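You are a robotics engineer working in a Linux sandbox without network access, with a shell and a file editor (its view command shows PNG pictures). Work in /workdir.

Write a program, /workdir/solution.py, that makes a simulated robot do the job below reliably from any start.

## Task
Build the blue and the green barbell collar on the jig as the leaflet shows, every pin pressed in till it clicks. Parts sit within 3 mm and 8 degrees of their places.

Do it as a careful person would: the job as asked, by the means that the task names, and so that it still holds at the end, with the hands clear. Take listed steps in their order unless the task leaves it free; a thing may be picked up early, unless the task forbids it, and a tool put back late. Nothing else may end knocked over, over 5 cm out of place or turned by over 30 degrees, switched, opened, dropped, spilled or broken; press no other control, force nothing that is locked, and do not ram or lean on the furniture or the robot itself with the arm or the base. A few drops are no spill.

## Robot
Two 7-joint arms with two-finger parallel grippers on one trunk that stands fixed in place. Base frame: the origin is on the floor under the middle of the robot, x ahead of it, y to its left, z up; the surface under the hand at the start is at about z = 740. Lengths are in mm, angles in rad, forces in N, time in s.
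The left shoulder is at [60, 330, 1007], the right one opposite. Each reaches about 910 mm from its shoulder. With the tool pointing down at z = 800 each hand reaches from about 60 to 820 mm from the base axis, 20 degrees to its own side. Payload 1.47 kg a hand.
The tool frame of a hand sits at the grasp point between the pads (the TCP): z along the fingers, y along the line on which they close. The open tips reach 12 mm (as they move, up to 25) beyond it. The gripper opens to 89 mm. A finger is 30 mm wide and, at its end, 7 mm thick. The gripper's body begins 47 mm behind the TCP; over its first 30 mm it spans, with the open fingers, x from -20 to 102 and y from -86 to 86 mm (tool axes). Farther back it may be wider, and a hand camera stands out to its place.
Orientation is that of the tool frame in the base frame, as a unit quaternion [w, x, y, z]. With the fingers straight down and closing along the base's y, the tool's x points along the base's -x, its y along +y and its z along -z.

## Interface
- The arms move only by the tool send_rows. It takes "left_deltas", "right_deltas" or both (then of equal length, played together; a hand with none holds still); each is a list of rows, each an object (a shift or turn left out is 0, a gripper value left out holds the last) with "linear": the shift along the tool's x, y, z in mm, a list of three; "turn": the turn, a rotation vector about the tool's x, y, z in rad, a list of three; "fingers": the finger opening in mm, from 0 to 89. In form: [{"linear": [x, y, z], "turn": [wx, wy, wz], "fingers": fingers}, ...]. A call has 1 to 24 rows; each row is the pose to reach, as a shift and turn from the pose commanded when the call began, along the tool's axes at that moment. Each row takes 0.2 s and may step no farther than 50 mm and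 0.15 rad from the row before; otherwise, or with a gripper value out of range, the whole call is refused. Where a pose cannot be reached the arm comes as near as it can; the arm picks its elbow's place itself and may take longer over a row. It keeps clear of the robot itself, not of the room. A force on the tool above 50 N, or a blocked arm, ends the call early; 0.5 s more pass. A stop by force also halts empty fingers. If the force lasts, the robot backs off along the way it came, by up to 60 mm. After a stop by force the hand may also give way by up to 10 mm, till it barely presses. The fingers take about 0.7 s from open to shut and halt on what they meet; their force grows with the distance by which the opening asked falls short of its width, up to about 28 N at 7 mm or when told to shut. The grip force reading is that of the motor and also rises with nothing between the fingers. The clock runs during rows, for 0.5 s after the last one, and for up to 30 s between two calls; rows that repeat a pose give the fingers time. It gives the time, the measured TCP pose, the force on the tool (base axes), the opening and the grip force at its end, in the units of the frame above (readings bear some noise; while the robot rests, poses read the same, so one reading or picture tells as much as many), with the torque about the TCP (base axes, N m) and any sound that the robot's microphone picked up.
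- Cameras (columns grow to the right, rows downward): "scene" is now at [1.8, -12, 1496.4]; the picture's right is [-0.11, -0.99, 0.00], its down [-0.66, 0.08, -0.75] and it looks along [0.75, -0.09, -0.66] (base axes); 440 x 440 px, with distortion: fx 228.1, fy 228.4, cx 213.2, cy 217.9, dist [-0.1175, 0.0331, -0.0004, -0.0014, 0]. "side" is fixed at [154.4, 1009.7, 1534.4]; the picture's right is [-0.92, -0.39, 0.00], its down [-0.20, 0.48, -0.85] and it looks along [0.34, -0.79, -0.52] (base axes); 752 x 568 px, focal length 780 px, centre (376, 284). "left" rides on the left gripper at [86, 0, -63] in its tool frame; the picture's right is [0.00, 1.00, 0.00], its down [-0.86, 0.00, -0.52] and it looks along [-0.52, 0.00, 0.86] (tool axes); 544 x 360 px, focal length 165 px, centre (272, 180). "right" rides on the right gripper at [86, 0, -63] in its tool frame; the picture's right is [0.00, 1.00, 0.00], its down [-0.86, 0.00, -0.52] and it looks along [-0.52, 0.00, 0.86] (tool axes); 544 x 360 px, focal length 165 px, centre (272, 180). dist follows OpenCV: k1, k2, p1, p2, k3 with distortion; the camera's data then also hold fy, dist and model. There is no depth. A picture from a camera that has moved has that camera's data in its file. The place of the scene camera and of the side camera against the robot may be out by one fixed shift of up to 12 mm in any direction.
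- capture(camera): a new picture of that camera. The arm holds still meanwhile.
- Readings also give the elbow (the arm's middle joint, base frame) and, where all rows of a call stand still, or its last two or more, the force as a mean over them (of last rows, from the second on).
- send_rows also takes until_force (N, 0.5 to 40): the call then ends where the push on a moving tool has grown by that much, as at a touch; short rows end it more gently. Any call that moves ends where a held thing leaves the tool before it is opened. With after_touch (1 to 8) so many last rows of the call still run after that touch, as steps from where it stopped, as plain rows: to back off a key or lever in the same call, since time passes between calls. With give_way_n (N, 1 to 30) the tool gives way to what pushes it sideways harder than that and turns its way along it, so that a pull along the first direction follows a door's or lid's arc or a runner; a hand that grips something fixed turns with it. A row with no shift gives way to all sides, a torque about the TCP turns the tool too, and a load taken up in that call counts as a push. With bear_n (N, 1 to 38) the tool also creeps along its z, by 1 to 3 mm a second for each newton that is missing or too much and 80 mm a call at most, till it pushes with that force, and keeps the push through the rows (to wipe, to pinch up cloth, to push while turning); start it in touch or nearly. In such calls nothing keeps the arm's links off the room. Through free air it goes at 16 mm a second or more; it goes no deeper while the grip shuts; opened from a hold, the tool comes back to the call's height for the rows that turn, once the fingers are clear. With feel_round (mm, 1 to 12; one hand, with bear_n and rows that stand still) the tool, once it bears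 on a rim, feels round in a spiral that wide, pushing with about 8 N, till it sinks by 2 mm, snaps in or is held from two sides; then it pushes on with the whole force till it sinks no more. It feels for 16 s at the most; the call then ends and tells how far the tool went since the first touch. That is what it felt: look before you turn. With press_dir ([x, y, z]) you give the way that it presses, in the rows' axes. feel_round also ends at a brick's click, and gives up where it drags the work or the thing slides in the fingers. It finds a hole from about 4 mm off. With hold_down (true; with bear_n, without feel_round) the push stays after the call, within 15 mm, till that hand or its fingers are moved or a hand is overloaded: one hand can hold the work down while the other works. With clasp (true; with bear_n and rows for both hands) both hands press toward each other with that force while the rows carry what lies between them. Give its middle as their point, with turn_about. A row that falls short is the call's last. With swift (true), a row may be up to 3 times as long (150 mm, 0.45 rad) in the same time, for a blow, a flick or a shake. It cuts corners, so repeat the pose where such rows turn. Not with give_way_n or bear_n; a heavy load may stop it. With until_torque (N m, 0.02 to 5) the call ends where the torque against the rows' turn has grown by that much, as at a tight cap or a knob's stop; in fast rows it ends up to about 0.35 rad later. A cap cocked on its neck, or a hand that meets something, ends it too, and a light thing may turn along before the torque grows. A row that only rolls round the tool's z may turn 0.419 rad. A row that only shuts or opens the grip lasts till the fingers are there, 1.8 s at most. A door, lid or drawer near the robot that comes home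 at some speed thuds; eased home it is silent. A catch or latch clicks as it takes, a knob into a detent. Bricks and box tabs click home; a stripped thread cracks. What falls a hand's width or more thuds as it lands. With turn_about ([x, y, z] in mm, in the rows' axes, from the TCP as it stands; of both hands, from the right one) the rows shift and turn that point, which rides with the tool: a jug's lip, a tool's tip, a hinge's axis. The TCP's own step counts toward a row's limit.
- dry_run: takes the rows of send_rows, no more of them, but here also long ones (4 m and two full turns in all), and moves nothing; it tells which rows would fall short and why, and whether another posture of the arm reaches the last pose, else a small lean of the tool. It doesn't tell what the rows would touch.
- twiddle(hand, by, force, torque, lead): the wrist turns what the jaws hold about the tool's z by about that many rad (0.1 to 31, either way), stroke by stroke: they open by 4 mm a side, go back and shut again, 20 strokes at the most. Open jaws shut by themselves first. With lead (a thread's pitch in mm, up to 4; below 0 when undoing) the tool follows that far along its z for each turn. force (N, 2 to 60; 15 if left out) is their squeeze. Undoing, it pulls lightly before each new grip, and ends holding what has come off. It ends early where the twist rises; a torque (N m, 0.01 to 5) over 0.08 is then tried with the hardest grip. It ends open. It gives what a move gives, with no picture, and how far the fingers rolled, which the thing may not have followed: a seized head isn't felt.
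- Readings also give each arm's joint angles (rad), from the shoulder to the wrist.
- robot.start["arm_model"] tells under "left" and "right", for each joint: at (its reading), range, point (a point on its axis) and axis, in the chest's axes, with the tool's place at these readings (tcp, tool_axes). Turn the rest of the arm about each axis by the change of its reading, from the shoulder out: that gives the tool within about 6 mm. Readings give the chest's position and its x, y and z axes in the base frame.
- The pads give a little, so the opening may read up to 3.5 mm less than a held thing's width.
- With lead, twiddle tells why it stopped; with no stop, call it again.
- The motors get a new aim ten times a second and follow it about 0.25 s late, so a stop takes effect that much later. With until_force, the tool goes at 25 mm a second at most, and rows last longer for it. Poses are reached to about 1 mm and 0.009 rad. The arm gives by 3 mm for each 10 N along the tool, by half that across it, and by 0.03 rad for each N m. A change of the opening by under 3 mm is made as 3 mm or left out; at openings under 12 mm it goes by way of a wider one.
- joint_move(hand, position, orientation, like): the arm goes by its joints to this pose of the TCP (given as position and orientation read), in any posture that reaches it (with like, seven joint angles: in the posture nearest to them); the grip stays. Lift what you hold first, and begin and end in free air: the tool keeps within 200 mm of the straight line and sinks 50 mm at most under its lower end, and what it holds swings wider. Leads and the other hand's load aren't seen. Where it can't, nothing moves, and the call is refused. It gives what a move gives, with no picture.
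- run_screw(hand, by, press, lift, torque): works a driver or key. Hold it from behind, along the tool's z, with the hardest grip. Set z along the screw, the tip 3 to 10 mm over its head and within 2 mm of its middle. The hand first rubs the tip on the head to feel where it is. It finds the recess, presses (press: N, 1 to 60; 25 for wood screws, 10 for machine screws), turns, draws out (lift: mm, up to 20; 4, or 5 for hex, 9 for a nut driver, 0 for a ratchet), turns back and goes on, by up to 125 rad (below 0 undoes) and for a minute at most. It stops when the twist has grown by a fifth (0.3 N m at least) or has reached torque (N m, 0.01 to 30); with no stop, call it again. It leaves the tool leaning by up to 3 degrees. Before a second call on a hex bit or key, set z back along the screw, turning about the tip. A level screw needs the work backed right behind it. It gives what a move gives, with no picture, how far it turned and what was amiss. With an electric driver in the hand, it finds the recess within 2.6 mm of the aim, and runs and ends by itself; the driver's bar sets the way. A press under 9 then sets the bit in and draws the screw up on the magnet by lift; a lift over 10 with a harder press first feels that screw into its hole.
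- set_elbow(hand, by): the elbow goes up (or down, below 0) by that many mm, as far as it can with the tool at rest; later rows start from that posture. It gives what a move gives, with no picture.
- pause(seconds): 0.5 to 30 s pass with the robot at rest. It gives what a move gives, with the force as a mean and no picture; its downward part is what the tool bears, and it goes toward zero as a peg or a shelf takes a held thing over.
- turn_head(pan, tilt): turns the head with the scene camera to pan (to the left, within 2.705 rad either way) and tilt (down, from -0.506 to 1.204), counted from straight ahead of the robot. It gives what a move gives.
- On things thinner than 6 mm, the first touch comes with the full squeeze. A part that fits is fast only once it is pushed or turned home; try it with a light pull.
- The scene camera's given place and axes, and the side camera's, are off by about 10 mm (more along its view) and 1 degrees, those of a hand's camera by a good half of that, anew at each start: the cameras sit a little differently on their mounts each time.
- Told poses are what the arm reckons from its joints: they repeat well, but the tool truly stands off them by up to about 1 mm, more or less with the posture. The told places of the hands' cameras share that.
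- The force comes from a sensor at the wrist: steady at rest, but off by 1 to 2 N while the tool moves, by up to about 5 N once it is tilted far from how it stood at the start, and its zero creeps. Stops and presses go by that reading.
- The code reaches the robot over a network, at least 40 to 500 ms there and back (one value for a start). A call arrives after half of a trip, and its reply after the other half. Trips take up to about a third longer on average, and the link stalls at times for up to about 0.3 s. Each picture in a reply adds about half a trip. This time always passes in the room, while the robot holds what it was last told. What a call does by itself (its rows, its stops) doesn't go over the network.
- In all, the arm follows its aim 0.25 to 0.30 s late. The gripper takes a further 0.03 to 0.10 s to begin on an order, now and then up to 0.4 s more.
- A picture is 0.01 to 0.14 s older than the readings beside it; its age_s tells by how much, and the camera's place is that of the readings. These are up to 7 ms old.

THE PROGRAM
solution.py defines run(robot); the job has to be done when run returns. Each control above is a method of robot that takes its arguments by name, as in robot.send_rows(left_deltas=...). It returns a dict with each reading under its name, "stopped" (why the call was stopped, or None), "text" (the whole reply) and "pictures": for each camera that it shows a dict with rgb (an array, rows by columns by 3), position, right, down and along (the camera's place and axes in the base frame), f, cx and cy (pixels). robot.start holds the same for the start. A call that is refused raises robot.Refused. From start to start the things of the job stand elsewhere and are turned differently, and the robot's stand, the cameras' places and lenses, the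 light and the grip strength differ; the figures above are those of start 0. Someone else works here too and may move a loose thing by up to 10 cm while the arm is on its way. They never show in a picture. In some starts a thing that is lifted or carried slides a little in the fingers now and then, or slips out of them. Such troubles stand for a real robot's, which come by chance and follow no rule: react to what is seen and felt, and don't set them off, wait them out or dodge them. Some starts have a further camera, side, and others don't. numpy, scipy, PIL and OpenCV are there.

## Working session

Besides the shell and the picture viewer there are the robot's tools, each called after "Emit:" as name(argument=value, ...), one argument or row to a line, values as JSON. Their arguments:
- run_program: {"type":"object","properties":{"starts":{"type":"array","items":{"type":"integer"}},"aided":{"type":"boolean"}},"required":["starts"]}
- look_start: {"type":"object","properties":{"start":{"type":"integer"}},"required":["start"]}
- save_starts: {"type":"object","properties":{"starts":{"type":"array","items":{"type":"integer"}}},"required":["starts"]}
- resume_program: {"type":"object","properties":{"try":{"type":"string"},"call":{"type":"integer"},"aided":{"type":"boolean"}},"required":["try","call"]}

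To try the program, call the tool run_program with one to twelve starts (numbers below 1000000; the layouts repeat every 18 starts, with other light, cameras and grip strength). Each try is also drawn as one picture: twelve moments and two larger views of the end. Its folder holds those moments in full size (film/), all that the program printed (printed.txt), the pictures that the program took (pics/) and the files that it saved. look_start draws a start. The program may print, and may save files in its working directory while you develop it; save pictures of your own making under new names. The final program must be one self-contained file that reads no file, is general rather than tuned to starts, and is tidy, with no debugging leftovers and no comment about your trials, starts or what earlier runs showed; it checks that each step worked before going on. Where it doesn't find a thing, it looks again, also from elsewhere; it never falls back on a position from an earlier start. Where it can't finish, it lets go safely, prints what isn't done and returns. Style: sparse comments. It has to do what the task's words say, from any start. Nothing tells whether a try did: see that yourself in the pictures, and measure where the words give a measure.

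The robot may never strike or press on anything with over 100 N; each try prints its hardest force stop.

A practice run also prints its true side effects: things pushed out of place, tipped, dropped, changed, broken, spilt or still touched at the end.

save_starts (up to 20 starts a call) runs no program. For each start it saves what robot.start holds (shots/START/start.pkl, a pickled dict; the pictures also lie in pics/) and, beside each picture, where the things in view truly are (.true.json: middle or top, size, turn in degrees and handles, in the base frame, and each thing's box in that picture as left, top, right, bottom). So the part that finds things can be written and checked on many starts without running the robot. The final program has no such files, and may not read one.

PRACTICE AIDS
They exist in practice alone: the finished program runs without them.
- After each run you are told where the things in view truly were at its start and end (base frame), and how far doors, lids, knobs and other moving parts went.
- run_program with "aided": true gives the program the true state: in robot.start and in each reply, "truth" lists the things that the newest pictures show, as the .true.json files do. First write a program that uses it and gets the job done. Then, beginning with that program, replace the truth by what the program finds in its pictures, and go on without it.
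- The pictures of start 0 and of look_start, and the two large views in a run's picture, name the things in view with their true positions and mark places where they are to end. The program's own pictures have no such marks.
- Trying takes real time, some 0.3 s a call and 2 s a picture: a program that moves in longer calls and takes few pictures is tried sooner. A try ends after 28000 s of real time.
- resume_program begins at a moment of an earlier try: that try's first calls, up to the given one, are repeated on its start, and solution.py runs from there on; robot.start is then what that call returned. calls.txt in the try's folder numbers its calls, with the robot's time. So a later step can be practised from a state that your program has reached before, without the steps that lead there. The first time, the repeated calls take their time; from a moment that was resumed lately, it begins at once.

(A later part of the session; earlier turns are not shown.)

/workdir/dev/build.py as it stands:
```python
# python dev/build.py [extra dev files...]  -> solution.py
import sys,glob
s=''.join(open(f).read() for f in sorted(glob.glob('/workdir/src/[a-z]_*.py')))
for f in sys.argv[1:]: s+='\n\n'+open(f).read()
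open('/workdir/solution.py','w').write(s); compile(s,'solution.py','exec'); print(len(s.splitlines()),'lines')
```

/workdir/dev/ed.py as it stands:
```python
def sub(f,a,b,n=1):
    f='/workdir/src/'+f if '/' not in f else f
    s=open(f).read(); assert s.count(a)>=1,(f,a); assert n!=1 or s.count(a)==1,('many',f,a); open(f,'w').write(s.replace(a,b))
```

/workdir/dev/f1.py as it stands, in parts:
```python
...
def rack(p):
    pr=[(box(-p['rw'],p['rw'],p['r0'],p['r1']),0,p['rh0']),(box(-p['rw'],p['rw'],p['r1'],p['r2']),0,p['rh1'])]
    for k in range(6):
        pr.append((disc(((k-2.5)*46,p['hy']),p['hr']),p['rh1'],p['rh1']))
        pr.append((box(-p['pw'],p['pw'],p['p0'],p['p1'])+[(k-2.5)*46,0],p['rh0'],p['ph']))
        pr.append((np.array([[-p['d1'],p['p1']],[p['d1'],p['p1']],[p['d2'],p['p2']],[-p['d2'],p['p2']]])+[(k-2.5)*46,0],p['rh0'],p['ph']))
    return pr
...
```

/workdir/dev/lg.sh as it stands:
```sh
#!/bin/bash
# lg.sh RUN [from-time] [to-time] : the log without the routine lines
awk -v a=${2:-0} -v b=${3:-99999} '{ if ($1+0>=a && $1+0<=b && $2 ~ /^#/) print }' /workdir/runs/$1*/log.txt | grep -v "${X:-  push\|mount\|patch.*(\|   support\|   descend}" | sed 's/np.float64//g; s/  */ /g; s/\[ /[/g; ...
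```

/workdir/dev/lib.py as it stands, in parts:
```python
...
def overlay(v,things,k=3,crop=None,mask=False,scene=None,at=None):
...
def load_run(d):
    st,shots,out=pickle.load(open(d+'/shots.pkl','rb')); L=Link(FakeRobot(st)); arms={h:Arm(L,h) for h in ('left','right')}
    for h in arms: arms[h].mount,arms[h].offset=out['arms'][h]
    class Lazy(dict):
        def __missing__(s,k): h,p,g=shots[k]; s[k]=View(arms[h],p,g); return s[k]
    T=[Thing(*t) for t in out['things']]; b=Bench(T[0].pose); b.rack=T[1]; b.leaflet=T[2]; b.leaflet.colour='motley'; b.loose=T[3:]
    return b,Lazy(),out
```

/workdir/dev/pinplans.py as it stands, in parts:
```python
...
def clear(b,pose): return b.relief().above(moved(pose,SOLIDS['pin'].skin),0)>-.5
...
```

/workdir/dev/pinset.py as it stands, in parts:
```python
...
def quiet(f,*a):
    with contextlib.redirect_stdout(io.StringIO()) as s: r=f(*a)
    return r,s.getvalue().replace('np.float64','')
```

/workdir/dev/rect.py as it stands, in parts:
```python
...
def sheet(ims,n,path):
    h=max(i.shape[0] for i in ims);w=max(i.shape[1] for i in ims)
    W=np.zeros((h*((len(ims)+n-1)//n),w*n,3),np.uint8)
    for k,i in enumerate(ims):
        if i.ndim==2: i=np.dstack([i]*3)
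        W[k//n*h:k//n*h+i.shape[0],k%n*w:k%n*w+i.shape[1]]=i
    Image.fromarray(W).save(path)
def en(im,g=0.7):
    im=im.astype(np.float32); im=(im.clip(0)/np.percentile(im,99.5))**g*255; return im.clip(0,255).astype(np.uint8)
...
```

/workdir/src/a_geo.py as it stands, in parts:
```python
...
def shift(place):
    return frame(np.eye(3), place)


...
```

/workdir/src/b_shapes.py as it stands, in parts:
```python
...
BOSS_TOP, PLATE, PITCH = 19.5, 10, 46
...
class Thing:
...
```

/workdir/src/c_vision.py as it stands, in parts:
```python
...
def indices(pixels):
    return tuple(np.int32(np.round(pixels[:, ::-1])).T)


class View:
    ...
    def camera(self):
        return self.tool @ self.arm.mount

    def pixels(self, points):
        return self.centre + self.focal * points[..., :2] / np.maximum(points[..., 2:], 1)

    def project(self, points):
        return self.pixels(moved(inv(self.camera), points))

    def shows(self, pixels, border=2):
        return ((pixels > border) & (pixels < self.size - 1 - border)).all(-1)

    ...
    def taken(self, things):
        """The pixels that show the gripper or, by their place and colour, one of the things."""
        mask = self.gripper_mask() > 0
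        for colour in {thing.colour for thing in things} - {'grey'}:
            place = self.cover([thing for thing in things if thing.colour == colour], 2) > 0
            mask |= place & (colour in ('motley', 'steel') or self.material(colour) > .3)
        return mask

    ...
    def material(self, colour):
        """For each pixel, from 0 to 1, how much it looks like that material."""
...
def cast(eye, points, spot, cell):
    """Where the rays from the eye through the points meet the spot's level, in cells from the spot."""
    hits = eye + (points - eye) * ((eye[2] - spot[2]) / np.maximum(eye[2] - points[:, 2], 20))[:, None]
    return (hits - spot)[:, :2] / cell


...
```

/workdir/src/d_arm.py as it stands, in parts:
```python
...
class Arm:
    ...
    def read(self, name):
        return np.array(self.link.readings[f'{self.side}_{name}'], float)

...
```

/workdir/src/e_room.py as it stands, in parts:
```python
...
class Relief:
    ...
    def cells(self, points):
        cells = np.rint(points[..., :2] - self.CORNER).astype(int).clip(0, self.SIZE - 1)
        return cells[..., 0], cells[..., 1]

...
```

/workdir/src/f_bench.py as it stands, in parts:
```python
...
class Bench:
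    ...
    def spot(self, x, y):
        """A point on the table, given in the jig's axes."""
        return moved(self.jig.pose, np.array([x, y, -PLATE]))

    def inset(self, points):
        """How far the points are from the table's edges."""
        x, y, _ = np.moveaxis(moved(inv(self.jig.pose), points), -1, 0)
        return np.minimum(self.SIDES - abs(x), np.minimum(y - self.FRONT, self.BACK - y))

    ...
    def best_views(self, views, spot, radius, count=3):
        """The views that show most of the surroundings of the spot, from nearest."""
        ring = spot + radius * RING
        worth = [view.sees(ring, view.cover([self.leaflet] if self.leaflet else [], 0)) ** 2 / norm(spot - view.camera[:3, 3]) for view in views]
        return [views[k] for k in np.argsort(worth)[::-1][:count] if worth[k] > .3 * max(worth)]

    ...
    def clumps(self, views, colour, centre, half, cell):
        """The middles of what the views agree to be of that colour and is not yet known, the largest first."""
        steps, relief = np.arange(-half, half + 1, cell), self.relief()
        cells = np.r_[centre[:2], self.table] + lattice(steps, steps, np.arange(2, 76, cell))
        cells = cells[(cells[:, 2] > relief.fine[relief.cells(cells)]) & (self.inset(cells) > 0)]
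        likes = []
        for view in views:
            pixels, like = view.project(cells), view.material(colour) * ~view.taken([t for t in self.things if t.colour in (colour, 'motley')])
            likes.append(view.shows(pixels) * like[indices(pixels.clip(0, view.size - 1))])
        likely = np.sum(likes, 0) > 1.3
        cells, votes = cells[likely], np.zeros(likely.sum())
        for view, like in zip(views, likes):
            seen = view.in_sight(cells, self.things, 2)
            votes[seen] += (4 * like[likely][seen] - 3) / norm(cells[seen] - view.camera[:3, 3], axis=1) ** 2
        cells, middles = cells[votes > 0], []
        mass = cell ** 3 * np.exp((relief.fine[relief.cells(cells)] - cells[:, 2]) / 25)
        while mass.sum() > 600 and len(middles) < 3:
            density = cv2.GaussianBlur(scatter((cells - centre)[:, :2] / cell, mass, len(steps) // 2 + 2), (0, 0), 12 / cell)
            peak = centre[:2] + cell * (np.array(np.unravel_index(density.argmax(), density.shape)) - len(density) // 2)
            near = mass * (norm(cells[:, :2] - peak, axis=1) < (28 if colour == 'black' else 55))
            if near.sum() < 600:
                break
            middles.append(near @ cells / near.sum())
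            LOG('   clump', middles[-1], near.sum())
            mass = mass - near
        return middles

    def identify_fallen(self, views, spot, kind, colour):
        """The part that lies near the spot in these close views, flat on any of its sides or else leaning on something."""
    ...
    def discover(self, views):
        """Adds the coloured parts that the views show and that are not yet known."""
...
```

View /workdir/v/a.png

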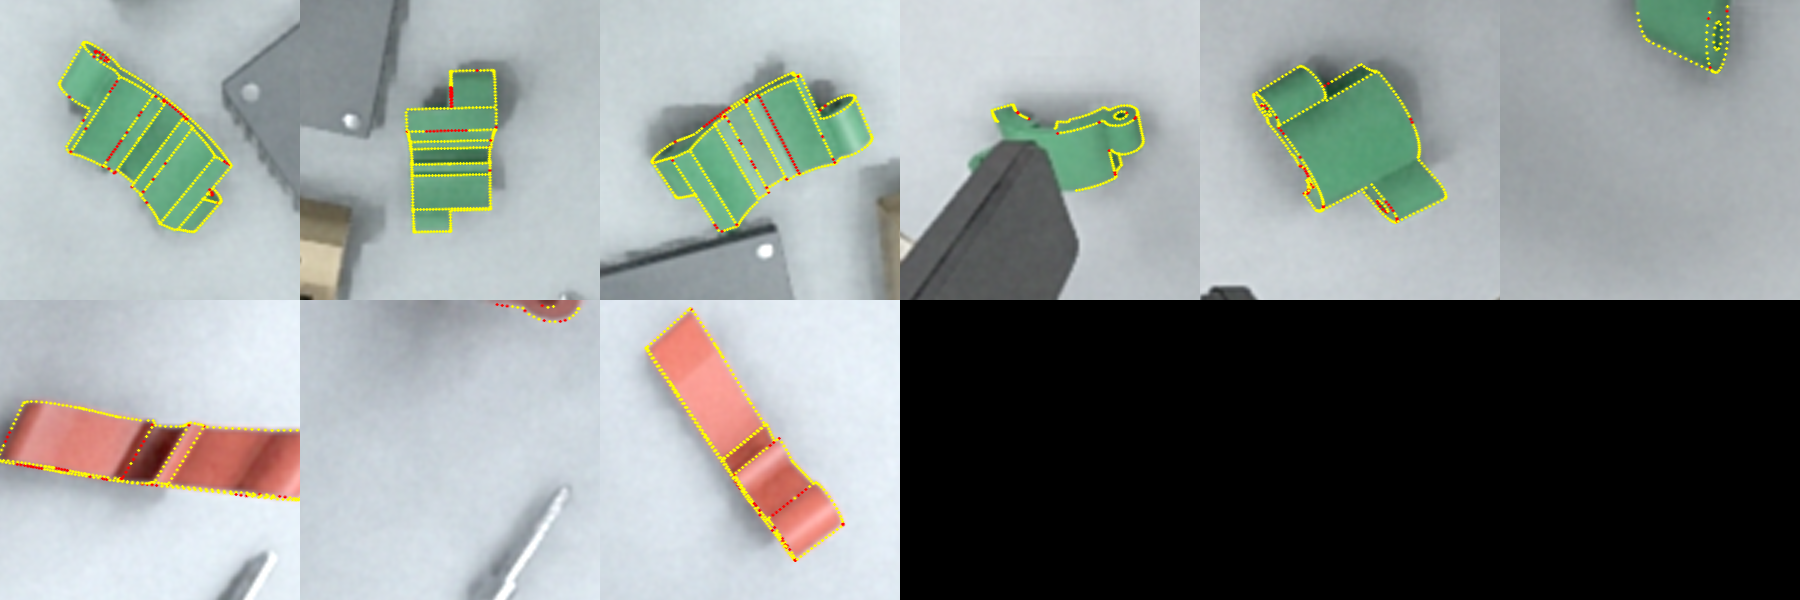

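```bash
cd /workdir && cat > dev/k2.py <<'E'
exec(open('/workdir/dev/lib.py').read())
b,V,out=load_run('/workdir/runs/019_start3'); ims=[]
for k in (326,327,328):
    v=V[k]; im=en(v.image).copy(); m=v.material('black')
    for p in ((315.7,83.5,770),(316,34,768),(469.5,5,750)): cv2.circle(im,tuple(v.project(np.array(p)).astype(int)),4,(255,0,0),1)
    ims+=[im,np.dstack([np.uint8(m*255)]*3)]
sheet(ims[::2]+ims[1::2],3,'/workdir/v/a.png')
E
python dev/k2.py
```

```text
(no output)
```

View /workdir/v/a.png

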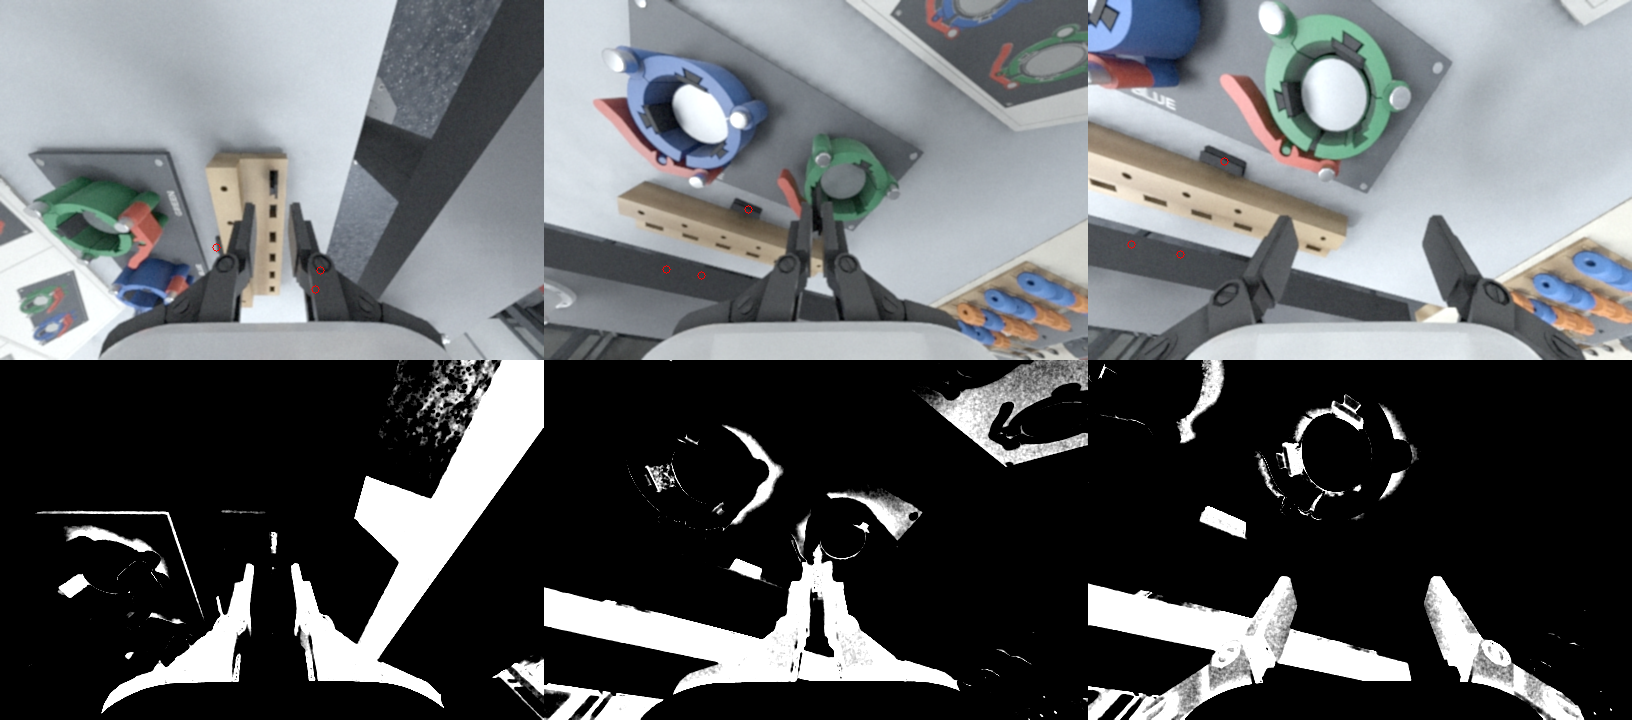

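```bash
cd /workdir && python - <<'E'
exec(open('dev/ed.py').read())
sub('f_bench.py',"""            pixels, like = view.project(cells), view.material(colour) * ~view.taken([t for t in self.things if t.colour in (colour, 'motley')])
            likes.append(view.shows(pixels) * like[indices(pixels.clip(0, view.size - 1))])
""","""            pixels, like = view.project(cells), view.material(colour) * ~view.taken(known)
            beyond = np.c_[cast(view.camera[:3, 3], cells, self.table * Z, 1), cells[:, 2]]
            likes.append(view.shows(pixels) * (self.inset(beyond) > 0) * like[indices(pixels.clip(0, view.size - 1))])
""")
sub('f_bench.py',"        likes = []\n","        likes, known = [], [thing for thing in self.things if thing.colour in (colour, 'motley')]\n")
E
cat > dev/k3.py <<'E'
exec(open('/workdir/dev/lib.py').read())
SHOW=lambda *a:''; ims=[]
b,V,out=load_run(f'/workdir/runs/019_start3')
for ks in ((326,327,328),range(329,345),range(345,361)):
    W=[V[k] for k in ks]; t0=time.time(); h=b.clumps(W,'black',b.spot(0,0),440,5); print('t',round(time.time()-t0,1))
    if h:
        W=b.best_views(W,h[0],30); t=b.identify_fallen(W,h[0],'pad','black'); print('t',round(time.time()-t0,1))
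        if t: ims+=[overlay(v,[t],4,250,at=t.middle) for v in W]
sheet(ims,6,'/workdir/v/a.png')
E
python dev/k3.py | sed 's/array//g; s/np.float64//g; s/  */ /g'
```

```text
 clump [469.43 6.14 750.39] 13127.43
 clump [ 611.32 -105.75 759.22] 1811.39
 clump [573.22 21.25 753.82] 1687.02
t 0.3
 clump [469.94 6.18 751.27] 12461.54
 resting 0.55 [463.46 8.79 743.34] [ 0. 1. -0.] 
 leaning 0.6 [462.93 8.81 743.23] [ 0.55 -0.84 -0.02] 
 leaning 0.61 [462.85 8.84 743.09] [ 0.54 -0.84 -0.03] 
t 5.9
 clump [462.83 8.38 747.34] 8824.43
 clump [ 586.91 -121.08 756.83] 3870.7
 clump [598.29 22.78 757.62] 3200.32
t 1.5
 clump [462.61 8.34 748.73] 8464.22
 resting 0.55 [462.96 8.76 742.67] [-0. 1. 0.] 
 leaning 0.55 [462.74 8.76 743.2 ] [-0.07 1. 0.01] 
 leaning 0.56 [462.72 8.77 743.25] [-0.08 1. 0.01] 
t 9.2
 clump [463.15 8.78 747.35] 9010.27
 clump [ 587.71 -122.6 756.79] 3838.09
 clump [597.31 22.35 757.46] 3328.65
t 1.3
 clump [462.65 8.32 748.82] 8499.66
 resting 0.55 [463.06 8.65 742.71] [-0. 1. 0.] 
 leaning 0.56 [462.88 8.64 743.32] [ 0.08 1. -0. ] 
t 3.7
```

View /workdir/v/a.png

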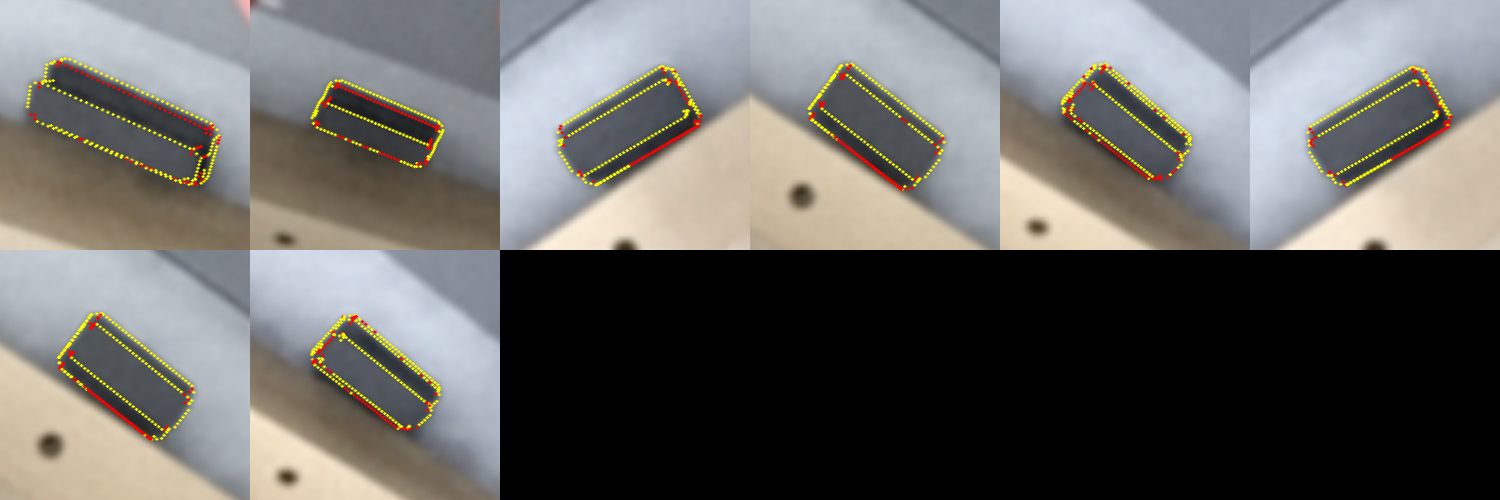

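```bash
cd /workdir && cat > dev/k4.py <<'E'
exec(open('/workdir/dev/lib.py').read())
SHOW=lambda *a:''; L=[]
LOG=lambda *a: L.append(a)
for s in range(10):
    b,V,out=load_run(f'/workdir/runs/019_start{s}'); n=out['shows'][0][0]; W=[V[k] for k in range(n)]
    b.loose=[Thing('pad', 'black', b.rack.pose @ shift(((k - 2.5) * PITCH, -.6, 0))) for k in range(6)]; L.clear(); t0=time.time(); b.discover(W)
    print(s,n,len(b.loose)-6,[round(float(a[1]),2) for a in L if a[0]=='   worth'],round(time.time()-t0,1))
E
python dev/k4.py; python dev/build.py dev/log.py; mkdir -p bak; cp -r src bak/src_020
```

```text
0 26 8 [0.13, 0.61, 0.6, 0.66, 0.69, 0.77, 0.67, 0.61, 0.6] 8.4
1 26 8 [0.79, 0.66, 0.84, 0.2, 0.84, 0.83, 0.69, 0.74, 0.75] 8.4
2 26 8 [0.77, 0.75, 0.73, 0.82, 0.84, 0.89, 0.76, 0.74] 7.2
3 26 8 [0.73, 0.76, 0.78, 0.79, 0.73, 0.79, 0.71, 0.78] 7.6
4 26 8 [0.78, 0.69, 0.79, 0.82, 0.72, 0.84, 0.71, 0.79] 7.4
5 26 8 [0.79, 0.8, 0.86, 0.79, 0.81, 0.7, 0.67, 0.81] 7.3
6 26 8 [0.68, 0.76, 0.78, 0.79, 0.78, 0.77, 0.74, 0.75] 7.4
7 26 8 [0.86, 0.83, 0.88, 0.74, 0.74, 0.51, 0.82, 0.65] 7.5
8 26 8 [0.74, 0.87, 0.74, 0.71, 0.82, 0.81, 0.84, 0.82] 7.3
9 26 8 [0.64, 0.69, 0.58, 0.81, 0.78, 0.81, 0.79, 0.66] 7.7
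2212 lines
```

Emit:
run_program(
  starts=[0,1,2,3,4,7,8,9,10,11],
)

```text
start 0: the program ran to its end; ended at 2184 s after 1690 calls; force stops 0; side effects: none; picture: runs/020_start0/film.png
truly, at the start (base frame, mm): hinge jaw middle [818.0, 207.0, 760.0], turned 21.0 degrees; catch jaw middle [693.0, 207.0, 760.0], turned -18.0 degrees; lever jaw middle [698.0, 326.0, 760.0], turned 49.0 degrees; locking lever middle [558.0, 187.0, 750.0], turned -180.0 degrees; rubber pad middle [487.0, 112.0, 760.0], turned 0.0 degrees; rubber pad middle [487.0, 66.0, 760.0], turned 0.0 degrees; rubber pad middle [487.0, 20.0, 760.0], turned 0.0 degrees; hinge jaw middle [642.0, -250.0, 760.0], turned -105.0 degrees; catch jaw middle [804.0, -348.0, 760.0], turned 36.0 degrees; lever jaw middle [535.0, -384.0, 760.0], turned 61.0 degrees; locking lever middle [452.0, -265.0, 750.0], turned -88.0 degrees; rubber pad middle [487.0, -26.0, 760.0], turned 0.0 degrees; rubber pad middle [487.0, -72.0, 760.0], turned 0.0 degrees; rubber pad middle [487.0, -118.0, 760.0], turned 0.0 degrees; hinge pin middle [819.0, 336.0, 745.0], turned -69.0 degrees; hinge pin middle [441.0, -53.0, 745.0], turned 131.0 degrees
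truly, at the end (base frame, mm): hinge jaw middle [701.0, 67.0, 770.0], turned -90.0 degrees; catch jaw middle [662.0, 90.0, 770.0], turned -90.0 degrees; lever jaw middle [663.0, 43.0, 770.0], turned -91.0 degrees; locking lever middle [639.0, 85.0, 780.0], turned -89.0 degrees; rubber pad middle [662.0, 93.0, 770.0], turned 117.0 degrees; rubber pad middle [704.0, 67.0, 770.0], turned -2.0 degrees; rubber pad middle [662.0, 41.0, 770.0], turned -118.0 degrees; hinge jaw middle [701.0, -73.0, 770.0], turned -90.0 degrees; catch jaw middle [663.0, -49.0, 770.0], turned -90.0 degrees; lever jaw middle [663.0, -96.0, 770.0], turned -90.0 degrees; locking lever middle [640.0, -55.0, 780.0], turned -90.0 degrees; rubber pad middle [662.0, -47.0, 770.0], turned 117.0 degrees; rubber pad middle [705.0, -72.0, 770.0], turned 0.0 degrees; rubber pad middle [662.0, -99.0, 770.0], turned -117.0 degrees; hinge pin middle [696.0, -109.0, 778.0], turned -51.0 degrees; hinge pin middle [630.0, -89.0, 778.0], turned -155.0 degrees

start 1: the program ran to its end; ended at 1713 s after 1365 calls; force stops 0; side effects: none; picture: runs/020_start1/film.png
truly, at the start (base frame, mm): hinge jaw middle [715.0, 119.0, 760.0], turned 76.0 degrees; catch jaw middle [623.0, 103.0, 760.0], turned -127.0 degrees; lever jaw middle [492.0, 144.0, 760.0], turned -30.0 degrees; locking lever middle [541.0, 250.0, 750.0], turned 0.0 degrees; rubber pad middle [487.0, 12.0, 760.0], turned 0.0 degrees; rubber pad middle [487.0, -34.0, 760.0], turned 0.0 degrees; rubber pad middle [487.0, -80.0, 760.0], turned 0.0 degrees; hinge jaw middle [565.0, -367.0, 760.0], turned -144.0 degrees; catch jaw middle [795.0, -462.0, 760.0], turned -147.0 degrees; lever jaw middle [750.0, -347.0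, 760.0], turned 55.0 degrees; locking lever middle [615.0, -461.0, 750.0], turned -177.0 degrees; rubber pad middle [487.0, -126.0, 760.0], turned 0.0 degrees; rubber pad middle [487.0, -172.0, 760.0], turned 0.0 degrees; rubber pad middle [487.0, -218.0, 760.0], turned 0.0 degrees; hinge pin middle [670.0, -260.0, 745.0], turned 40.0 degrees; hinge pin middle [687.0, 244.0, 745.0], turned 78.0 degrees
truly, at the end (base frame, mm): hinge jaw middle [701.0, -33.0, 770.0], turned -90.0 degrees; catch jaw middle [663.0, -10.0, 770.0], turned -90.0 degrees; lever jaw middle [663.0, -56.0, 770.0], turned -90.0 degrees; locking lever middle [640.0, -15.0, 780.0], turned -90.0 degrees; rubber pad middle [662.0, -7.0, 770.0], turned 117.0 degrees; rubber pad middle [705.0, -33.0, 770.0], turned 0.0 degrees; rubber pad middle [662.0, -59.0, 770.0], turned -117.0 degrees; hinge jaw middle [701.0, -173.0, 770.0], turned -90.0 degrees; catch jaw middle [663.0, -149.0, 770.0], turned -90.0 degrees; lever jaw middle [663.0, -196.0, 770.0], turned -90.0 degrees; locking lever middle [640.0, -155.0, 780.0], turned -90.0 degrees; rubber pad middle [662.0, -146.0, 770.0], turned 118.0 degrees; rubber pad middle [705.0, -173.0, 770.0], turned 0.0 degrees; rubber pad middle [662.0, -200.0, 770.0], turned -117.0 degrees; hinge pin middle [696.0, -69.0, 779.0], turned -93.0 degrees; hinge pin middle [696.0, 4.0, 779.0], turned 106.0 degrees

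start 2: the program ran to its end; ended at 2384 s after 1724 calls; force stops 0; side effects: none; picture: runs/020_start2/film.png
truly, at the start (base frame, mm): hinge jaw middle [616.0, 287.0, 760.0], turned -101.0 degrees; catch jaw middle [454.0, 421.0, 760.0], turned -178.0 degrees; lever jaw middle [736.0, 409.0, 760.0], turned 135.0 degrees; locking lever middle [527.0, 283.0, 750.0], turned 173.0 degrees; rubber pad middle [437.0, 162.0, 760.0], turned 0.0 degrees; rubber pad middle [437.0, 116.0, 760.0], turned 0.0 degrees; rubber pad middle [437.0, 70.0, 760.0], turned 0.0 degrees; hinge jaw middle [487.0, -225.0, 760.0], turned -23.0 degrees; catch jaw middle [626.0, -295.0, 760.0], turned -133.0 degrees; lever jaw middle [731.0, -242.0, 760.0], turned 163.0 degrees; locking lever middle [432.0, -136.0, 750.0], turned 156.0 degrees; rubber pad middle [437.0, 24.0, 760.0], turned 0.0 degrees; rubber pad middle [437.0, -22.0, 760.0], turned 0.0 degrees; rubber pad middle [437.0, -68.0, 760.0], turned 0.0 degrees; hinge pin middle [596.0, 396.0, 745.0], turned -169.0 degrees; hinge pin middle [430.0, 276.0, 745.0], turned 133.0 degrees
truly, at the end (base frame, mm): hinge jaw middle [651.0, 117.0, 770.0], turned -90.0 degrees; catch jaw middle [612.0, 140.0, 770.0], turned -90.0 degrees; lever jaw middle [612.0, 94.0, 770.0], turned -90.0 degrees; locking lever middle [589.0, 135.0, 780.0], turned -90.0 degrees; rubber pad middle [611.0, 143.0, 770.0], turned 117.0 degrees; rubber pad middle [655.0, 117.0, 770.0], turned 0.0 degrees; rubber pad middle [611.0, 91.0, 770.0], turned -117.0 degrees; hinge jaw middle [651.0, -23.0, 770.0], turned -90.0 degrees; catch jaw middle [613.0, 1.0, 770.0], turned -90.0 degrees; lever jaw middle [613.0, -46.0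, 770.0], turned -90.0 degrees; locking lever middle [590.0, -5.0, 780.0], turned -90.0 degrees; rubber pad middle [613.0, 3.0, 770.0], turned 118.0 degrees; rubber pad middle [655.0, -23.0, 770.0], turned 0.0 degrees; rubber pad middle [612.0, -50.0, 770.0], turned -117.0 degrees; hinge pin middle [579.0, 101.0, 779.0], turned -173.0 degrees; hinge pin middle [646.0, 81.0, 779.0], turned 78.0 degrees

start 3: the program ran to its end; ended at 6435 s after 3914 calls; force stops 0; side effects: none; picture: runs/020_start3/film.png
truly, at the start (base frame, mm): hinge jaw middle [653.0, 56.0, 760.0], turned 76.0 degrees; catch jaw middle [528.0, 224.0, 760.0], turned 1.0 degrees; lever jaw middle [631.0, 309.0, 760.0], turned 67.0 degrees; locking lever middle [631.0, 188.0, 750.0], turned -91.0 degrees; rubber pad middle [387.0, 112.0, 760.0], turned 0.0 degrees; rubber pad middle [387.0, 66.0, 760.0], turned 0.0 degrees; rubber pad middle [387.0, 20.0, 760.0], turned 0.0 degrees; hinge jaw middle [385.0, -173.0, 760.0], turned 167.0 degrees; catch jaw middle [575.0, -188.0, 760.0], turned 60.0 degrees; lever jaw middle [588.0, -325.0, 760.0], turned 36.0 degrees; locking lever middle [424.0, -365.0, 750.0], turned 88.0 degrees; rubber pad middle [387.0, -26.0, 760.0], turned 0.0 degrees; rubber pad middle [387.0, -72.0, 760.0], turned 0.0 degrees; rubber pad middle [387.0, -118.0, 760.0], turned 0.0 degrees; hinge pin middle [474.0, 86.0, 745.0], turned -70.0 degrees; hinge pin middle [443.0, 250.0, 745.0], turned -4.0 degrees
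truly, at the end (base frame, mm): hinge jaw middle [601.0, 68.0, 770.0], turned -90.0 degrees; catch jaw middle [562.0, 91.0, 770.0], turned -90.0 degrees; lever jaw middle [562.0, 44.0, 770.0], turned -90.0 degrees; locking lever middle [539.0, 85.0, 780.0], turned -89.0 degrees; rubber pad middle [387.0, 112.0, 760.0], turned 0.0 degrees; rubber pad middle [387.0, 66.0, 760.0], turned 0.0 degrees; rubber pad middle [387.0, 20.0, 760.0], turned 0.0 degrees; hinge jaw middle [601.0, -73.0, 770.0], turned -90.0 degrees; catch jaw middle [562.0, -49.0, 770.0], turned -90.0 degrees; lever jaw middle [563.0, -96.0, 770.0], turned -90.0 degrees; locking lever middle [539.0, -55.0, 780.0], turned -88.0 degrees; rubber pad middle [387.0, -26.0, 760.0], turned 0.0 degrees; rubber pad middle [387.0, -72.0, 760.0], turned 0.0 degrees; rubber pad middle [387.0, -118.0, 760.0], turned 0.0 degrees; hinge pin middle [596.0, 31.0, 778.0], turned 155.0 degrees; hinge pin middle [596.0, -37.0, 779.0], turned 77.0 degrees
Stopped: it went wrong too often. Not done: pin of the green lever jaw, pad of the blue hi

start 4: the program ran to its end; ended at 2012 s after 1463 calls; force stops 0; side effects: none; picture: runs/020_start4/film.png
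truly, at the start (base frame, mm): hinge jaw middle [639.0, 221.0, 760.0], turned 88.0 degrees; catch jaw middle [471.0, 181.0, 760.0], turned -73.0 degrees; lever jaw middle [636.0, 320.0, 760.0], turned 88.0 degrees; locking lever middle [421.0, 305.0, 750.0], turned 35.0 degrees; rubber pad middle [387.0, 62.0, 760.0], turned 0.0 degrees; rubber pad middle [387.0, 16.0, 760.0], turned 0.0 degrees; rubber pad middle [387.0, -30.0, 760.0], turned 0.0 degrees; hinge jaw middle [657.0, -130.0, 760.0], turned 72.0 degrees; catch jaw middle [604.0, -238.0, 760.0], turned -80.0 degrees; lever jaw middle [468.0, -336.0, 760.0], turned 7.0 degrees; locking lever middle [306.0, -357.0, 750.0], turned 105.0 degrees; rubber pad middle [387.0, -76.0, 760.0], turned 0.0 degrees; rubber pad middle [387.0, -122.0, 760.0], turned 0.0 degrees; rubber pad middle [387.0, -168.0, 760.0], turned 0.0 degrees; hinge pin middle [668.0, -35.0, 745.0], turned -31.0 degrees; hinge pin middle [356.0, 144.0, 745.0], turned -165.0 degrees
truly, at the end (base frame, mm): hinge jaw middle [601.0, 17.0, 770.0], turned -90.0 degrees; catch jaw middle [562.0, 40.0, 770.0], turned -90.0 degrees; lever jaw middle [562.0, -6.0, 770.0], turned -90.0 degrees; locking lever middle [539.0, 35.0, 780.0], turned -89.0 degrees; rubber pad middle [562.0, 43.0, 770.0], turned 117.0 degrees; rubber pad middle [604.0, 17.0, 770.0], turned 2.0 degrees; rubber pad middle [562.0, -9.0, 770.0], turned -119.0 degrees; hinge jaw middle [601.0, -123.0, 770.0], turned -90.0 degrees; catch jaw middle [563.0, -99.0, 770.0], turned -90.0 degrees; lever jaw middle [563.0, -146.0, 770.0], turned -89.0 degrees; locking lever middle [539.0, -105.0, 780.0], turned -88.0 degrees; rubber pad middle [562.0, -96.0, 770.0], turned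 117.0 degrees; rubber pad middle [605.0, -122.0, 770.0], turned 0.0 degrees; rubber pad middle [563.0, -149.0, 770.0], turned -117.0 degrees; hinge pin middle [529.0, 1.0, 778.0], turned -96.0 degrees; hinge pin middle [596.0, -86.0, 778.0], turned 73.0 degrees

start 7: the program ran to its end; ended at 1899 s after 1356 calls; force stops 0; side effects: none; picture: runs/020_start7/film.png
truly, at the start (base frame, mm): hinge jaw middle [682.0, 255.0, 760.0], turned -178.0 degrees; catch jaw middle [678.0, 175.0, 760.0], turned 32.0 degrees; lever jaw middle [746.0, 344.0, 760.0], turned -56.0 degrees; locking lever middle [620.0, 340.0, 750.0], turned 119.0 degrees; rubber pad middle [487.0, 112.0, 760.0], turned 0.0 degrees; rubber pad middle [487.0, 66.0, 760.0], turned 0.0 degrees; rubber pad middle [487.0, 20.0, 760.0], turned 0.0 degrees; hinge jaw middle [673.0, -238.0, 760.0], turned -134.0 degrees; catch jaw middle [798.0, -380.0, 760.0], turned 89.0 degrees; lever jaw middle [575.0, -164.0, 760.0], turned -168.0 degrees; locking lever middle [600.0, -337.0, 750.0], turned 175.0 degrees; rubber pad middle [487.0, -26.0, 760.0], turned 0.0 degrees; rubber pad middle [487.0, -72.0, 760.0], turned 0.0 degrees; rubber pad middle [487.0, -118.0, 760.0], turned 0.0 degrees; hinge pin middle [831.0, 243.0, 745.0], turned 149.0 degrees; hinge pin middle [715.0, -155.0, 745.0], turned -109.0 degrees
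truly, at the end (base frame, mm): hinge jaw middle [701.0, 67.0, 770.0], turned -90.0 degrees; catch jaw middle [662.0, 90.0, 770.0], turned -90.0 degrees; lever jaw middle [663.0, 44.0, 770.0], turned -90.0 degrees; locking lever middle [639.0, 85.0, 780.0], turned -89.0 degrees; rubber pad middle [661.0, 93.0, 770.0], turned 117.0 degrees; rubber pad middle [704.0, 67.0, 770.0], turned 1.0 degrees; rubber pad middle [662.0, 41.0, 770.0], turned -117.0 degrees; hinge jaw middle [701.0, -73.0, 770.0], turned -90.0 degrees; catch jaw middle [663.0, -49.0, 770.0], turned -90.0 degrees; lever jaw middle [663.0, -96.0, 770.0], turned -90.0 degrees; locking lever middle [639.0, -55.0, 780.0], turned -89.0 degrees; rubber pad middle [662.0, -46.0, 770.0], turned 117.0 degrees; rubber pad middle [704.0, -72.0, 770.0], turned 0.0 degrees; rubber pad middle [663.0, -99.0, 770.0], turned -118.0 degrees; hinge pin middle [696.0, -109.0, 778.0], turned -75.0 degrees; hinge pin middle [696.0, -36.0, 778.0], turned 170.0 degrees

start 8: the program ran to its end; ended at 2336 s after 1412 calls; force stops 0; side effects: none; picture: runs/020_start8/film.png
truly, at the start (base frame, mm): hinge jaw middle [673.0, 180.0, 760.0], turned -46.0 degrees; catch jaw middle [580.0, 103.0, 760.0], turned 27.0 degrees; lever jaw middle [554.0, 219.0, 760.0], turned -69.0 degrees; locking lever middle [448.0, 133.0, 750.0], turned 132.0 degrees; rubber pad middle [387.0, 12.0, 760.0], turned 0.0 degrees; rubber pad middle [387.0, -34.0, 760.0], turned 0.0 degrees; rubber pad middle [387.0, -80.0, 760.0], turned 0.0 degrees; hinge jaw middle [505.0, -299.0, 760.0], turned 52.0 degrees; catch jaw middle [355.0, -435.0, 760.0], turned -7.0 degrees; lever jaw middle [433.0, -421.0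, 760.0], turned 164.0 degrees; locking lever middle [370.0, -299.0, 750.0], turned -33.0 degrees; rubber pad middle [387.0, -126.0, 760.0], turned 0.0 degrees; rubber pad middle [387.0, -172.0, 760.0], turned 0.0 degrees; rubber pad middle [387.0, -218.0, 760.0], turned 0.0 degrees; hinge pin middle [493.0, 38.0, 745.0], turned -101.0 degrees; hinge pin middle [665.0, -172.0, 745.0], turned 57.0 degrees
truly, at the end (base frame, mm): hinge jaw middle [601.0, -32.0, 770.0], turned -90.0 degrees; catch jaw middle [563.0, -9.0, 770.0], turned -90.0 degrees; lever jaw middle [563.0, -56.0, 770.0], turned -90.0 degrees; locking lever middle [539.0, -15.0, 780.0], turned -89.0 degrees; rubber pad middle [562.0, -7.0, 770.0], turned 117.0 degrees; rubber pad middle [604.0, -32.0, 770.0], turned 1.0 degrees; rubber pad middle [563.0, -59.0, 770.0], turned -117.0 degrees; hinge jaw middle [601.0, -173.0, 770.0], turned -90.0 degrees; catch jaw middle [563.0, -150.0, 770.0], turned -90.0 degrees; lever jaw middle [563.0, -196.0, 770.0], turned -90.0 degrees; locking lever middle [540.0, -155.0, 780.0], turned -90.0 degrees; rubber pad middle [562.0, -147.0, 770.0], turned 117.0 degrees; rubber pad middle [605.0, -173.0, 770.0], turned 0.0 degrees; rubber pad middle [562.0, -199.0, 770.0], turned -114.0 degrees; hinge pin middle [596.0, -69.0, 778.0], turned 60.0 degrees; hinge pin middle [529.0, -50.0, 779.0], turned -18.0 degrees

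start 9: the program did not end by itself; ended at 1789 s after 1308 calls; force stops 0; side effects: none; picture: runs/020_start9/film.png
truly, at the start (base frame, mm): hinge jaw middle [577.0, 77.0, 760.0], turned 90.0 degrees; catch jaw middle [478.0, 200.0, 760.0], turned 142.0 degrees; lever jaw middle [677.0, 191.0, 760.0], turned 166.0 degrees; locking lever middle [851.0, 311.0, 750.0], turned 33.0 degrees; rubber pad middle [487.0, 112.0, 760.0], turned 0.0 degrees; rubber pad middle [487.0, 66.0, 760.0], turned 0.0 degrees; rubber pad middle [487.0, 20.0, 760.0], turned 0.0 degrees; hinge jaw middle [689.0, -186.0, 760.0], turned -27.0 degrees; catch jaw middle [588.0, -247.0, 760.0], turned -11.0 degrees; lever jaw middle [575.0, -362.0, 760.0], turned 34.0 degrees; locking lever middle [488.0, -210.0, 750.0], turned 63.0 degrees; rubber pad middle [487.0, -26.0, 760.0], turned 0.0 degrees; rubber pad middle [487.0, -72.0, 760.0], turned 0.0 degrees; rubber pad middle [487.0, -118.0, 760.0], turned 0.0 degrees; hinge pin middle [726.0, 321.0, 745.0], turned -64.0 degrees; hinge pin middle [577.0, -77.0, 745.0], turned 125.0 degrees
truly, at the end (base frame, mm): hinge jaw middle [701.0, 67.0, 770.0], turned -90.0 degrees; catch jaw middle [663.0, 91.0, 770.0], turned -90.0 degrees; lever jaw middle [662.0, 44.0, 770.0], turned -90.0 degrees; locking lever middle [639.0, -55.0, 780.0], turned -89.0 degrees; rubber pad middle [487.0, 112.0, 760.0], turned 0.0 degrees; rubber pad middle [487.0, 66.0, 760.0], turned 0.0 degrees; rubber pad middle [487.0, 20.0, 760.0], turned 0.0 degrees; hinge jaw middle [701.0, -72.0, 770.0], turned -90.0 degrees; catch jaw middle [663.0, -49.0, 770.0], turned -89.0 degrees; lever jaw middle [662.0, -96.0, 770.0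], turned -90.0 degrees; locking lever middle [640.0, 85.0, 780.0], turned -91.0 degrees; rubber pad middle [487.0, -26.0, 760.0], turned 0.0 degrees; rubber pad middle [487.0, -72.0, 760.0], turned 0.0 degrees; rubber pad middle [487.0, -118.0, 760.0], turned 0.0 degrees; hinge pin middle [726.0, 321.0, 745.0], turned -64.0 degrees; hinge pin middle [577.0, -77.0, 745.0], turned 125.0 degrees

start 10: the program ran to its end; ended at 1637 s after 1273 calls; force stops 0; side effects: none; picture: runs/020_start10/film.png
truly, at the start (base frame, mm): hinge jaw middle [371.0, 240.0, 760.0], turned -50.0 degrees; catch jaw middle [516.0, 94.0, 760.0], turned 176.0 degrees; lever jaw middle [547.0, 254.0, 760.0], turned -9.0 degrees; locking lever middle [640.0, 161.0, 750.0], turned -1.0 degrees; rubber pad middle [387.0, 12.0, 760.0], turned 0.0 degrees; rubber pad middle [387.0, -34.0, 760.0], turned 0.0 degrees; rubber pad middle [387.0, -80.0, 760.0], turned 0.0 degrees; hinge jaw middle [698.0, -397.0, 760.0], turned 8.0 degrees; catch jaw middle [585.0, -405.0, 760.0], turned 35.0 degrees; lever jaw middle [418.0, -339.0, 760.0], turned 72.0 degrees; locking lever middle [481.0, -464.0, 750.0], turned 136.0 degrees; rubber pad middle [387.0, -126.0, 760.0], turned 0.0 degrees; rubber pad middle [387.0, -172.0, 760.0], turned 0.0 degrees; rubber pad middle [387.0, -218.0, 760.0], turned 0.0 degrees; hinge pin middle [458.0, 268.0, 745.0], turned -174.0 degrees; hinge pin middle [476.0, -246.0, 745.0], turned 151.0 degrees
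truly, at the end (base frame, mm): hinge jaw middle [601.0, -32.0, 770.0], turned -90.0 degrees; catch jaw middle [563.0, -9.0, 770.0], turned -90.0 degrees; lever jaw middle [563.0, -56.0, 770.0], turned -90.0 degrees; locking lever middle [540.0, -15.0, 780.0], turned -90.0 degrees; rubber pad middle [562.0, -7.0, 770.0], turned 117.0 degrees; rubber pad middle [604.0, -33.0, 770.0], turned 1.0 degrees; rubber pad middle [562.0, -59.0, 770.0], turned -117.0 degrees; hinge jaw middle [601.0, -173.0, 770.0], turned -90.0 degrees; catch jaw middle [563.0, -150.0, 770.0], turned -90.0 degrees; lever jaw middle [563.0, -197.0, 770.0], turned -90.0 degrees; locking lever middle [539.0, -155.0, 780.0], turned -89.0 degrees; rubber pad middle [562.0, -147.0, 770.0], turned 117.0 degrees; rubber pad middle [605.0, -173.0, 770.0], turned 0.0 degrees; rubber pad middle [562.0, -199.0, 770.0], turned -119.0 degrees; hinge pin middle [529.0, -50.0, 778.0], turned -170.0 degrees; hinge pin middle [596.0, -209.0, 778.0], turned -79.0 degrees

start 11: the program ran to its end; ended at 2167 s after 1247 calls; force stops 0; side effects: none; picture: runs/020_start11/film.png
truly, at the start (base frame, mm): hinge jaw middle [517.0, 387.0, 760.0], turned -33.0 degrees; catch jaw middle [731.0, 332.0, 760.0], turned 153.0 degrees; lever jaw middle [595.0, 242.0, 760.0], turned 169.0 degrees; locking lever middle [487.0, 234.0, 750.0], turned 46.0 degrees; rubber pad middle [387.0, 162.0, 760.0], turned 0.0 degrees; rubber pad middle [387.0, 116.0, 760.0], turned 0.0 degrees; rubber pad middle [387.0, 70.0, 760.0], turned 0.0 degrees; hinge jaw middle [670.0, -239.0, 760.0], turned 150.0 degrees; catch jaw middle [543.0, -157.0, 760.0], turned 93.0 degrees; lever jaw middle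 [506.0, -251.0, 760.0], turned 174.0 degrees; locking lever middle [449.0, -364.0, 750.0], turned -104.0 degrees; rubber pad middle [387.0, 24.0, 760.0], turned 0.0 degrees; rubber pad middle [387.0, -22.0, 760.0], turned 0.0 degrees; rubber pad middle [387.0, -68.0, 760.0], turned 0.0 degrees; hinge pin middle [531.0, 317.0, 745.0], turned 85.0 degrees; hinge pin middle [587.0, 354.0, 745.0], turned -166.0 degrees
truly, at the end (base frame, mm): hinge jaw middle [601.0, 117.0, 770.0], turned -90.0 degrees; catch jaw middle [563.0, 141.0, 770.0], turned -90.0 degrees; lever jaw middle [562.0, 94.0, 770.0], turned -90.0 degrees; locking lever middle [539.0, 135.0, 780.0], turned -90.0 degrees; rubber pad middle [562.0, 144.0, 770.0], turned 117.0 degrees; rubber pad middle [605.0, 117.0, 770.0], turned 0.0 degrees; rubber pad middle [562.0, 91.0, 770.0], turned -117.0 degrees; hinge jaw middle [601.0, -23.0, 770.0], turned -90.0 degrees; catch jaw middle [562.0, 0.0, 770.0], turned -90.0 degrees; lever jaw middle [562.0, -46.0, 770.0], turned -90.0 degrees; locking lever middle [539.0, -5.0, 780.0], turned -90.0 degrees; rubber pad middle [561.0, 3.0, 770.0], turned 117.0 degrees; rubber pad middle [605.0, -23.0, 770.0], turned 0.0 degrees; rubber pad middle [561.0, -48.0, 770.0], turned -115.0 degrees; hinge pin middle [596.0, 153.0, 778.0], turned 26.0 degrees; hinge pin middle [529.0, 100.0, 778.0], turned -118.0 degrees
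```

```bash
cd /workdir; for s in 0 1 2 3 4 7 8 9 10 11; do echo "$s: setb $(grep -c SETBACK runs/020_start$s/log.txt) lost $(grep -c LOST runs/020_start$s/log.txt) sweeps $(grep -c SWEEP runs/020_start$s/log.txt) clicks $(grep -c 'pressed .* 1$' runs/020_start$s/log.txt) $(grep 'END real' runs/020_start$s/log.txt)"; done; ls runs/020_start9; cat runs/020_start9/printed.txt | tail -20 | cut -c1-200; tail -5 runs/020_start9/calls.txt | cut -c1-200; dev/lg.sh 020_start9 1300 | tail -50
```

```text
0: setb 4 lost 1 sweeps 5 clicks 6 2184 #1690 END real 1534.93
1: setb 0 lost 0 sweeps 2 clicks 6 1713 #1365 END real 1255.52
2: setb 6 lost 3 sweeps 4 clicks 6 2384 #1724 END real 1613.9
3: setb 3 lost 1 sweeps 48 clicks 5 6435 #3914 END real 4700.33
4: setb 2 lost 1 sweeps 0 clicks 6 2012 #1463 END real 1452.4
7: setb 2 lost 0 sweeps 2 clicks 6 1899 #1356 END real 1331.86
8: setb 2 lost 0 sweeps 2 clicks 6 2336 #1412 END real 1571.36
9: setb 50 lost 0 sweeps 50 clicks 0 
10: setb 3 lost 0 sweeps 1 clicks 6 1637 #1273 END real 1235.88
11: setb 0 lost 0 sweeps 1 clicks 6 2166 #1247 END real 1520.58
calls.txt
film
film.png
log.txt
pics
printed.txt
solution.py
states.pkl
1304 1783.7 s send_rows
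1305 1784.7 s send_rows
1306 1785.8 s send_rows
1307 1787.1 s send_rows
1308 1789.4 s send_rows
1314 #961 SETBACK the fingers met something on the way down
1316 #964 SWEEP right 66.35 [0.1 -72. 0.] lean 12.0
1338 #978 SETBACK the fingers met something on the way down
1340 #981 SWEEP right 67.3 [0.1 -72. 0.] lean 12.0
1358 #993 SETBACK the fingers met something on the way down
1361 #996 SWEEP right 74.29 [0.1 -72. 0.] lean 12.0
1378 #1007 SETBACK the fingers met something on the way down
1380 #1010 SWEEP right 75.23 [0.1 -72. 0.] lean 12.0
1397 #1021 SETBACK the fingers met something on the way down
1399 #1024 SWEEP right 81.97 [0.1 -72. 0.] lean 12.0
1418 #1037 SETBACK the fingers met something on the way down
1421 #1040 SWEEP right 82.91 [0.1 -72. 0.] lean 12.0
1437 #1051 SETBACK the fingers met something on the way down
1440 #1054 SWEEP right 89.9 [0.1 -72. 0.] lean 12.0
1458 #1065 SETBACK the fingers met something on the way down
1460 #1068 SWEEP right 90.84 [0.1 -72. 0.] lean 12.0
1473 #1075 SETBACK the hand met something
1475 #1078 SWEEP right 97.58 [0.1 -72. 0.] lean 12.0
1494 #1091 SETBACK the fingers met something on the way down
1496 #1094 SWEEP right 98.53 [0.1 -72. 0.] lean 12.0
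1512 #1104 SETBACK the hand met something
1514 #1107 SWEEP right 105.52 [0.1 -72. 0.] lean 12.0
1532 #1118 SETBACK the fingers met something on the way down
1534 #1121 SWEEP right 106.46 [0.1 -72. 0.] lean 12.0
1553 #1134 SETBACK the fingers met something on the way down
1555 #1137 SWEEP right 113.2 [0.1 -72. 0.] lean 12.0
1575 #1150 SETBACK the fingers met something on the way down
1578 #1153 SWEEP right 114.14 [0.1 -72. 0.] lean 12.0
1597 #1165 SETBACK the fingers met something on the way down
1599 #1168 SWEEP right 121.13 [0.1 -72. 0.] lean 12.0
1617 #1180 SETBACK the fingers met something on the way down
1620 #1183 SWEEP right 122.07 [0.1 -72. 0.] lean 12.0
1639 #1196 SETBACK the fingers met something on the way down
1641 #1199 SWEEP right 128.81 [0.1 -72. 0.] lean 12.0
1659 #1212 SETBACK the fingers met something on the way down
1662 #1215 SWEEP right 129.76 [0.1 -72. 0.] lean 12.0
1680 #1227 SETBACK the fingers met something on the way down
1682 #1230 SWEEP right 136.75 [0.1 -72. 0.] lean 12.0
1701 #1243 SETBACK the fingers met something on the way down
1703 #1246 SWEEP right 137.69 [0.1 -72. 0.] lean 12.0
1721 #1258 SETBACK the fingers met something on the way down
1723 #1261 SWEEP right 144.43 [0.1 -72. 0.] lean 12.0
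1746 #1276 SETBACK the fingers met something on the way down
1748 #1279 SWEEP right 145.37 [0.1 -72. 0.] lean 12.0
1768 #1293 SETBACK the fingers met something on the way down
1770 #1296 SWEEP right 152.36 [0.1 -72. 0.] lean 12.0
1787 #1307 SETBACK the fingers met something on the way down
```

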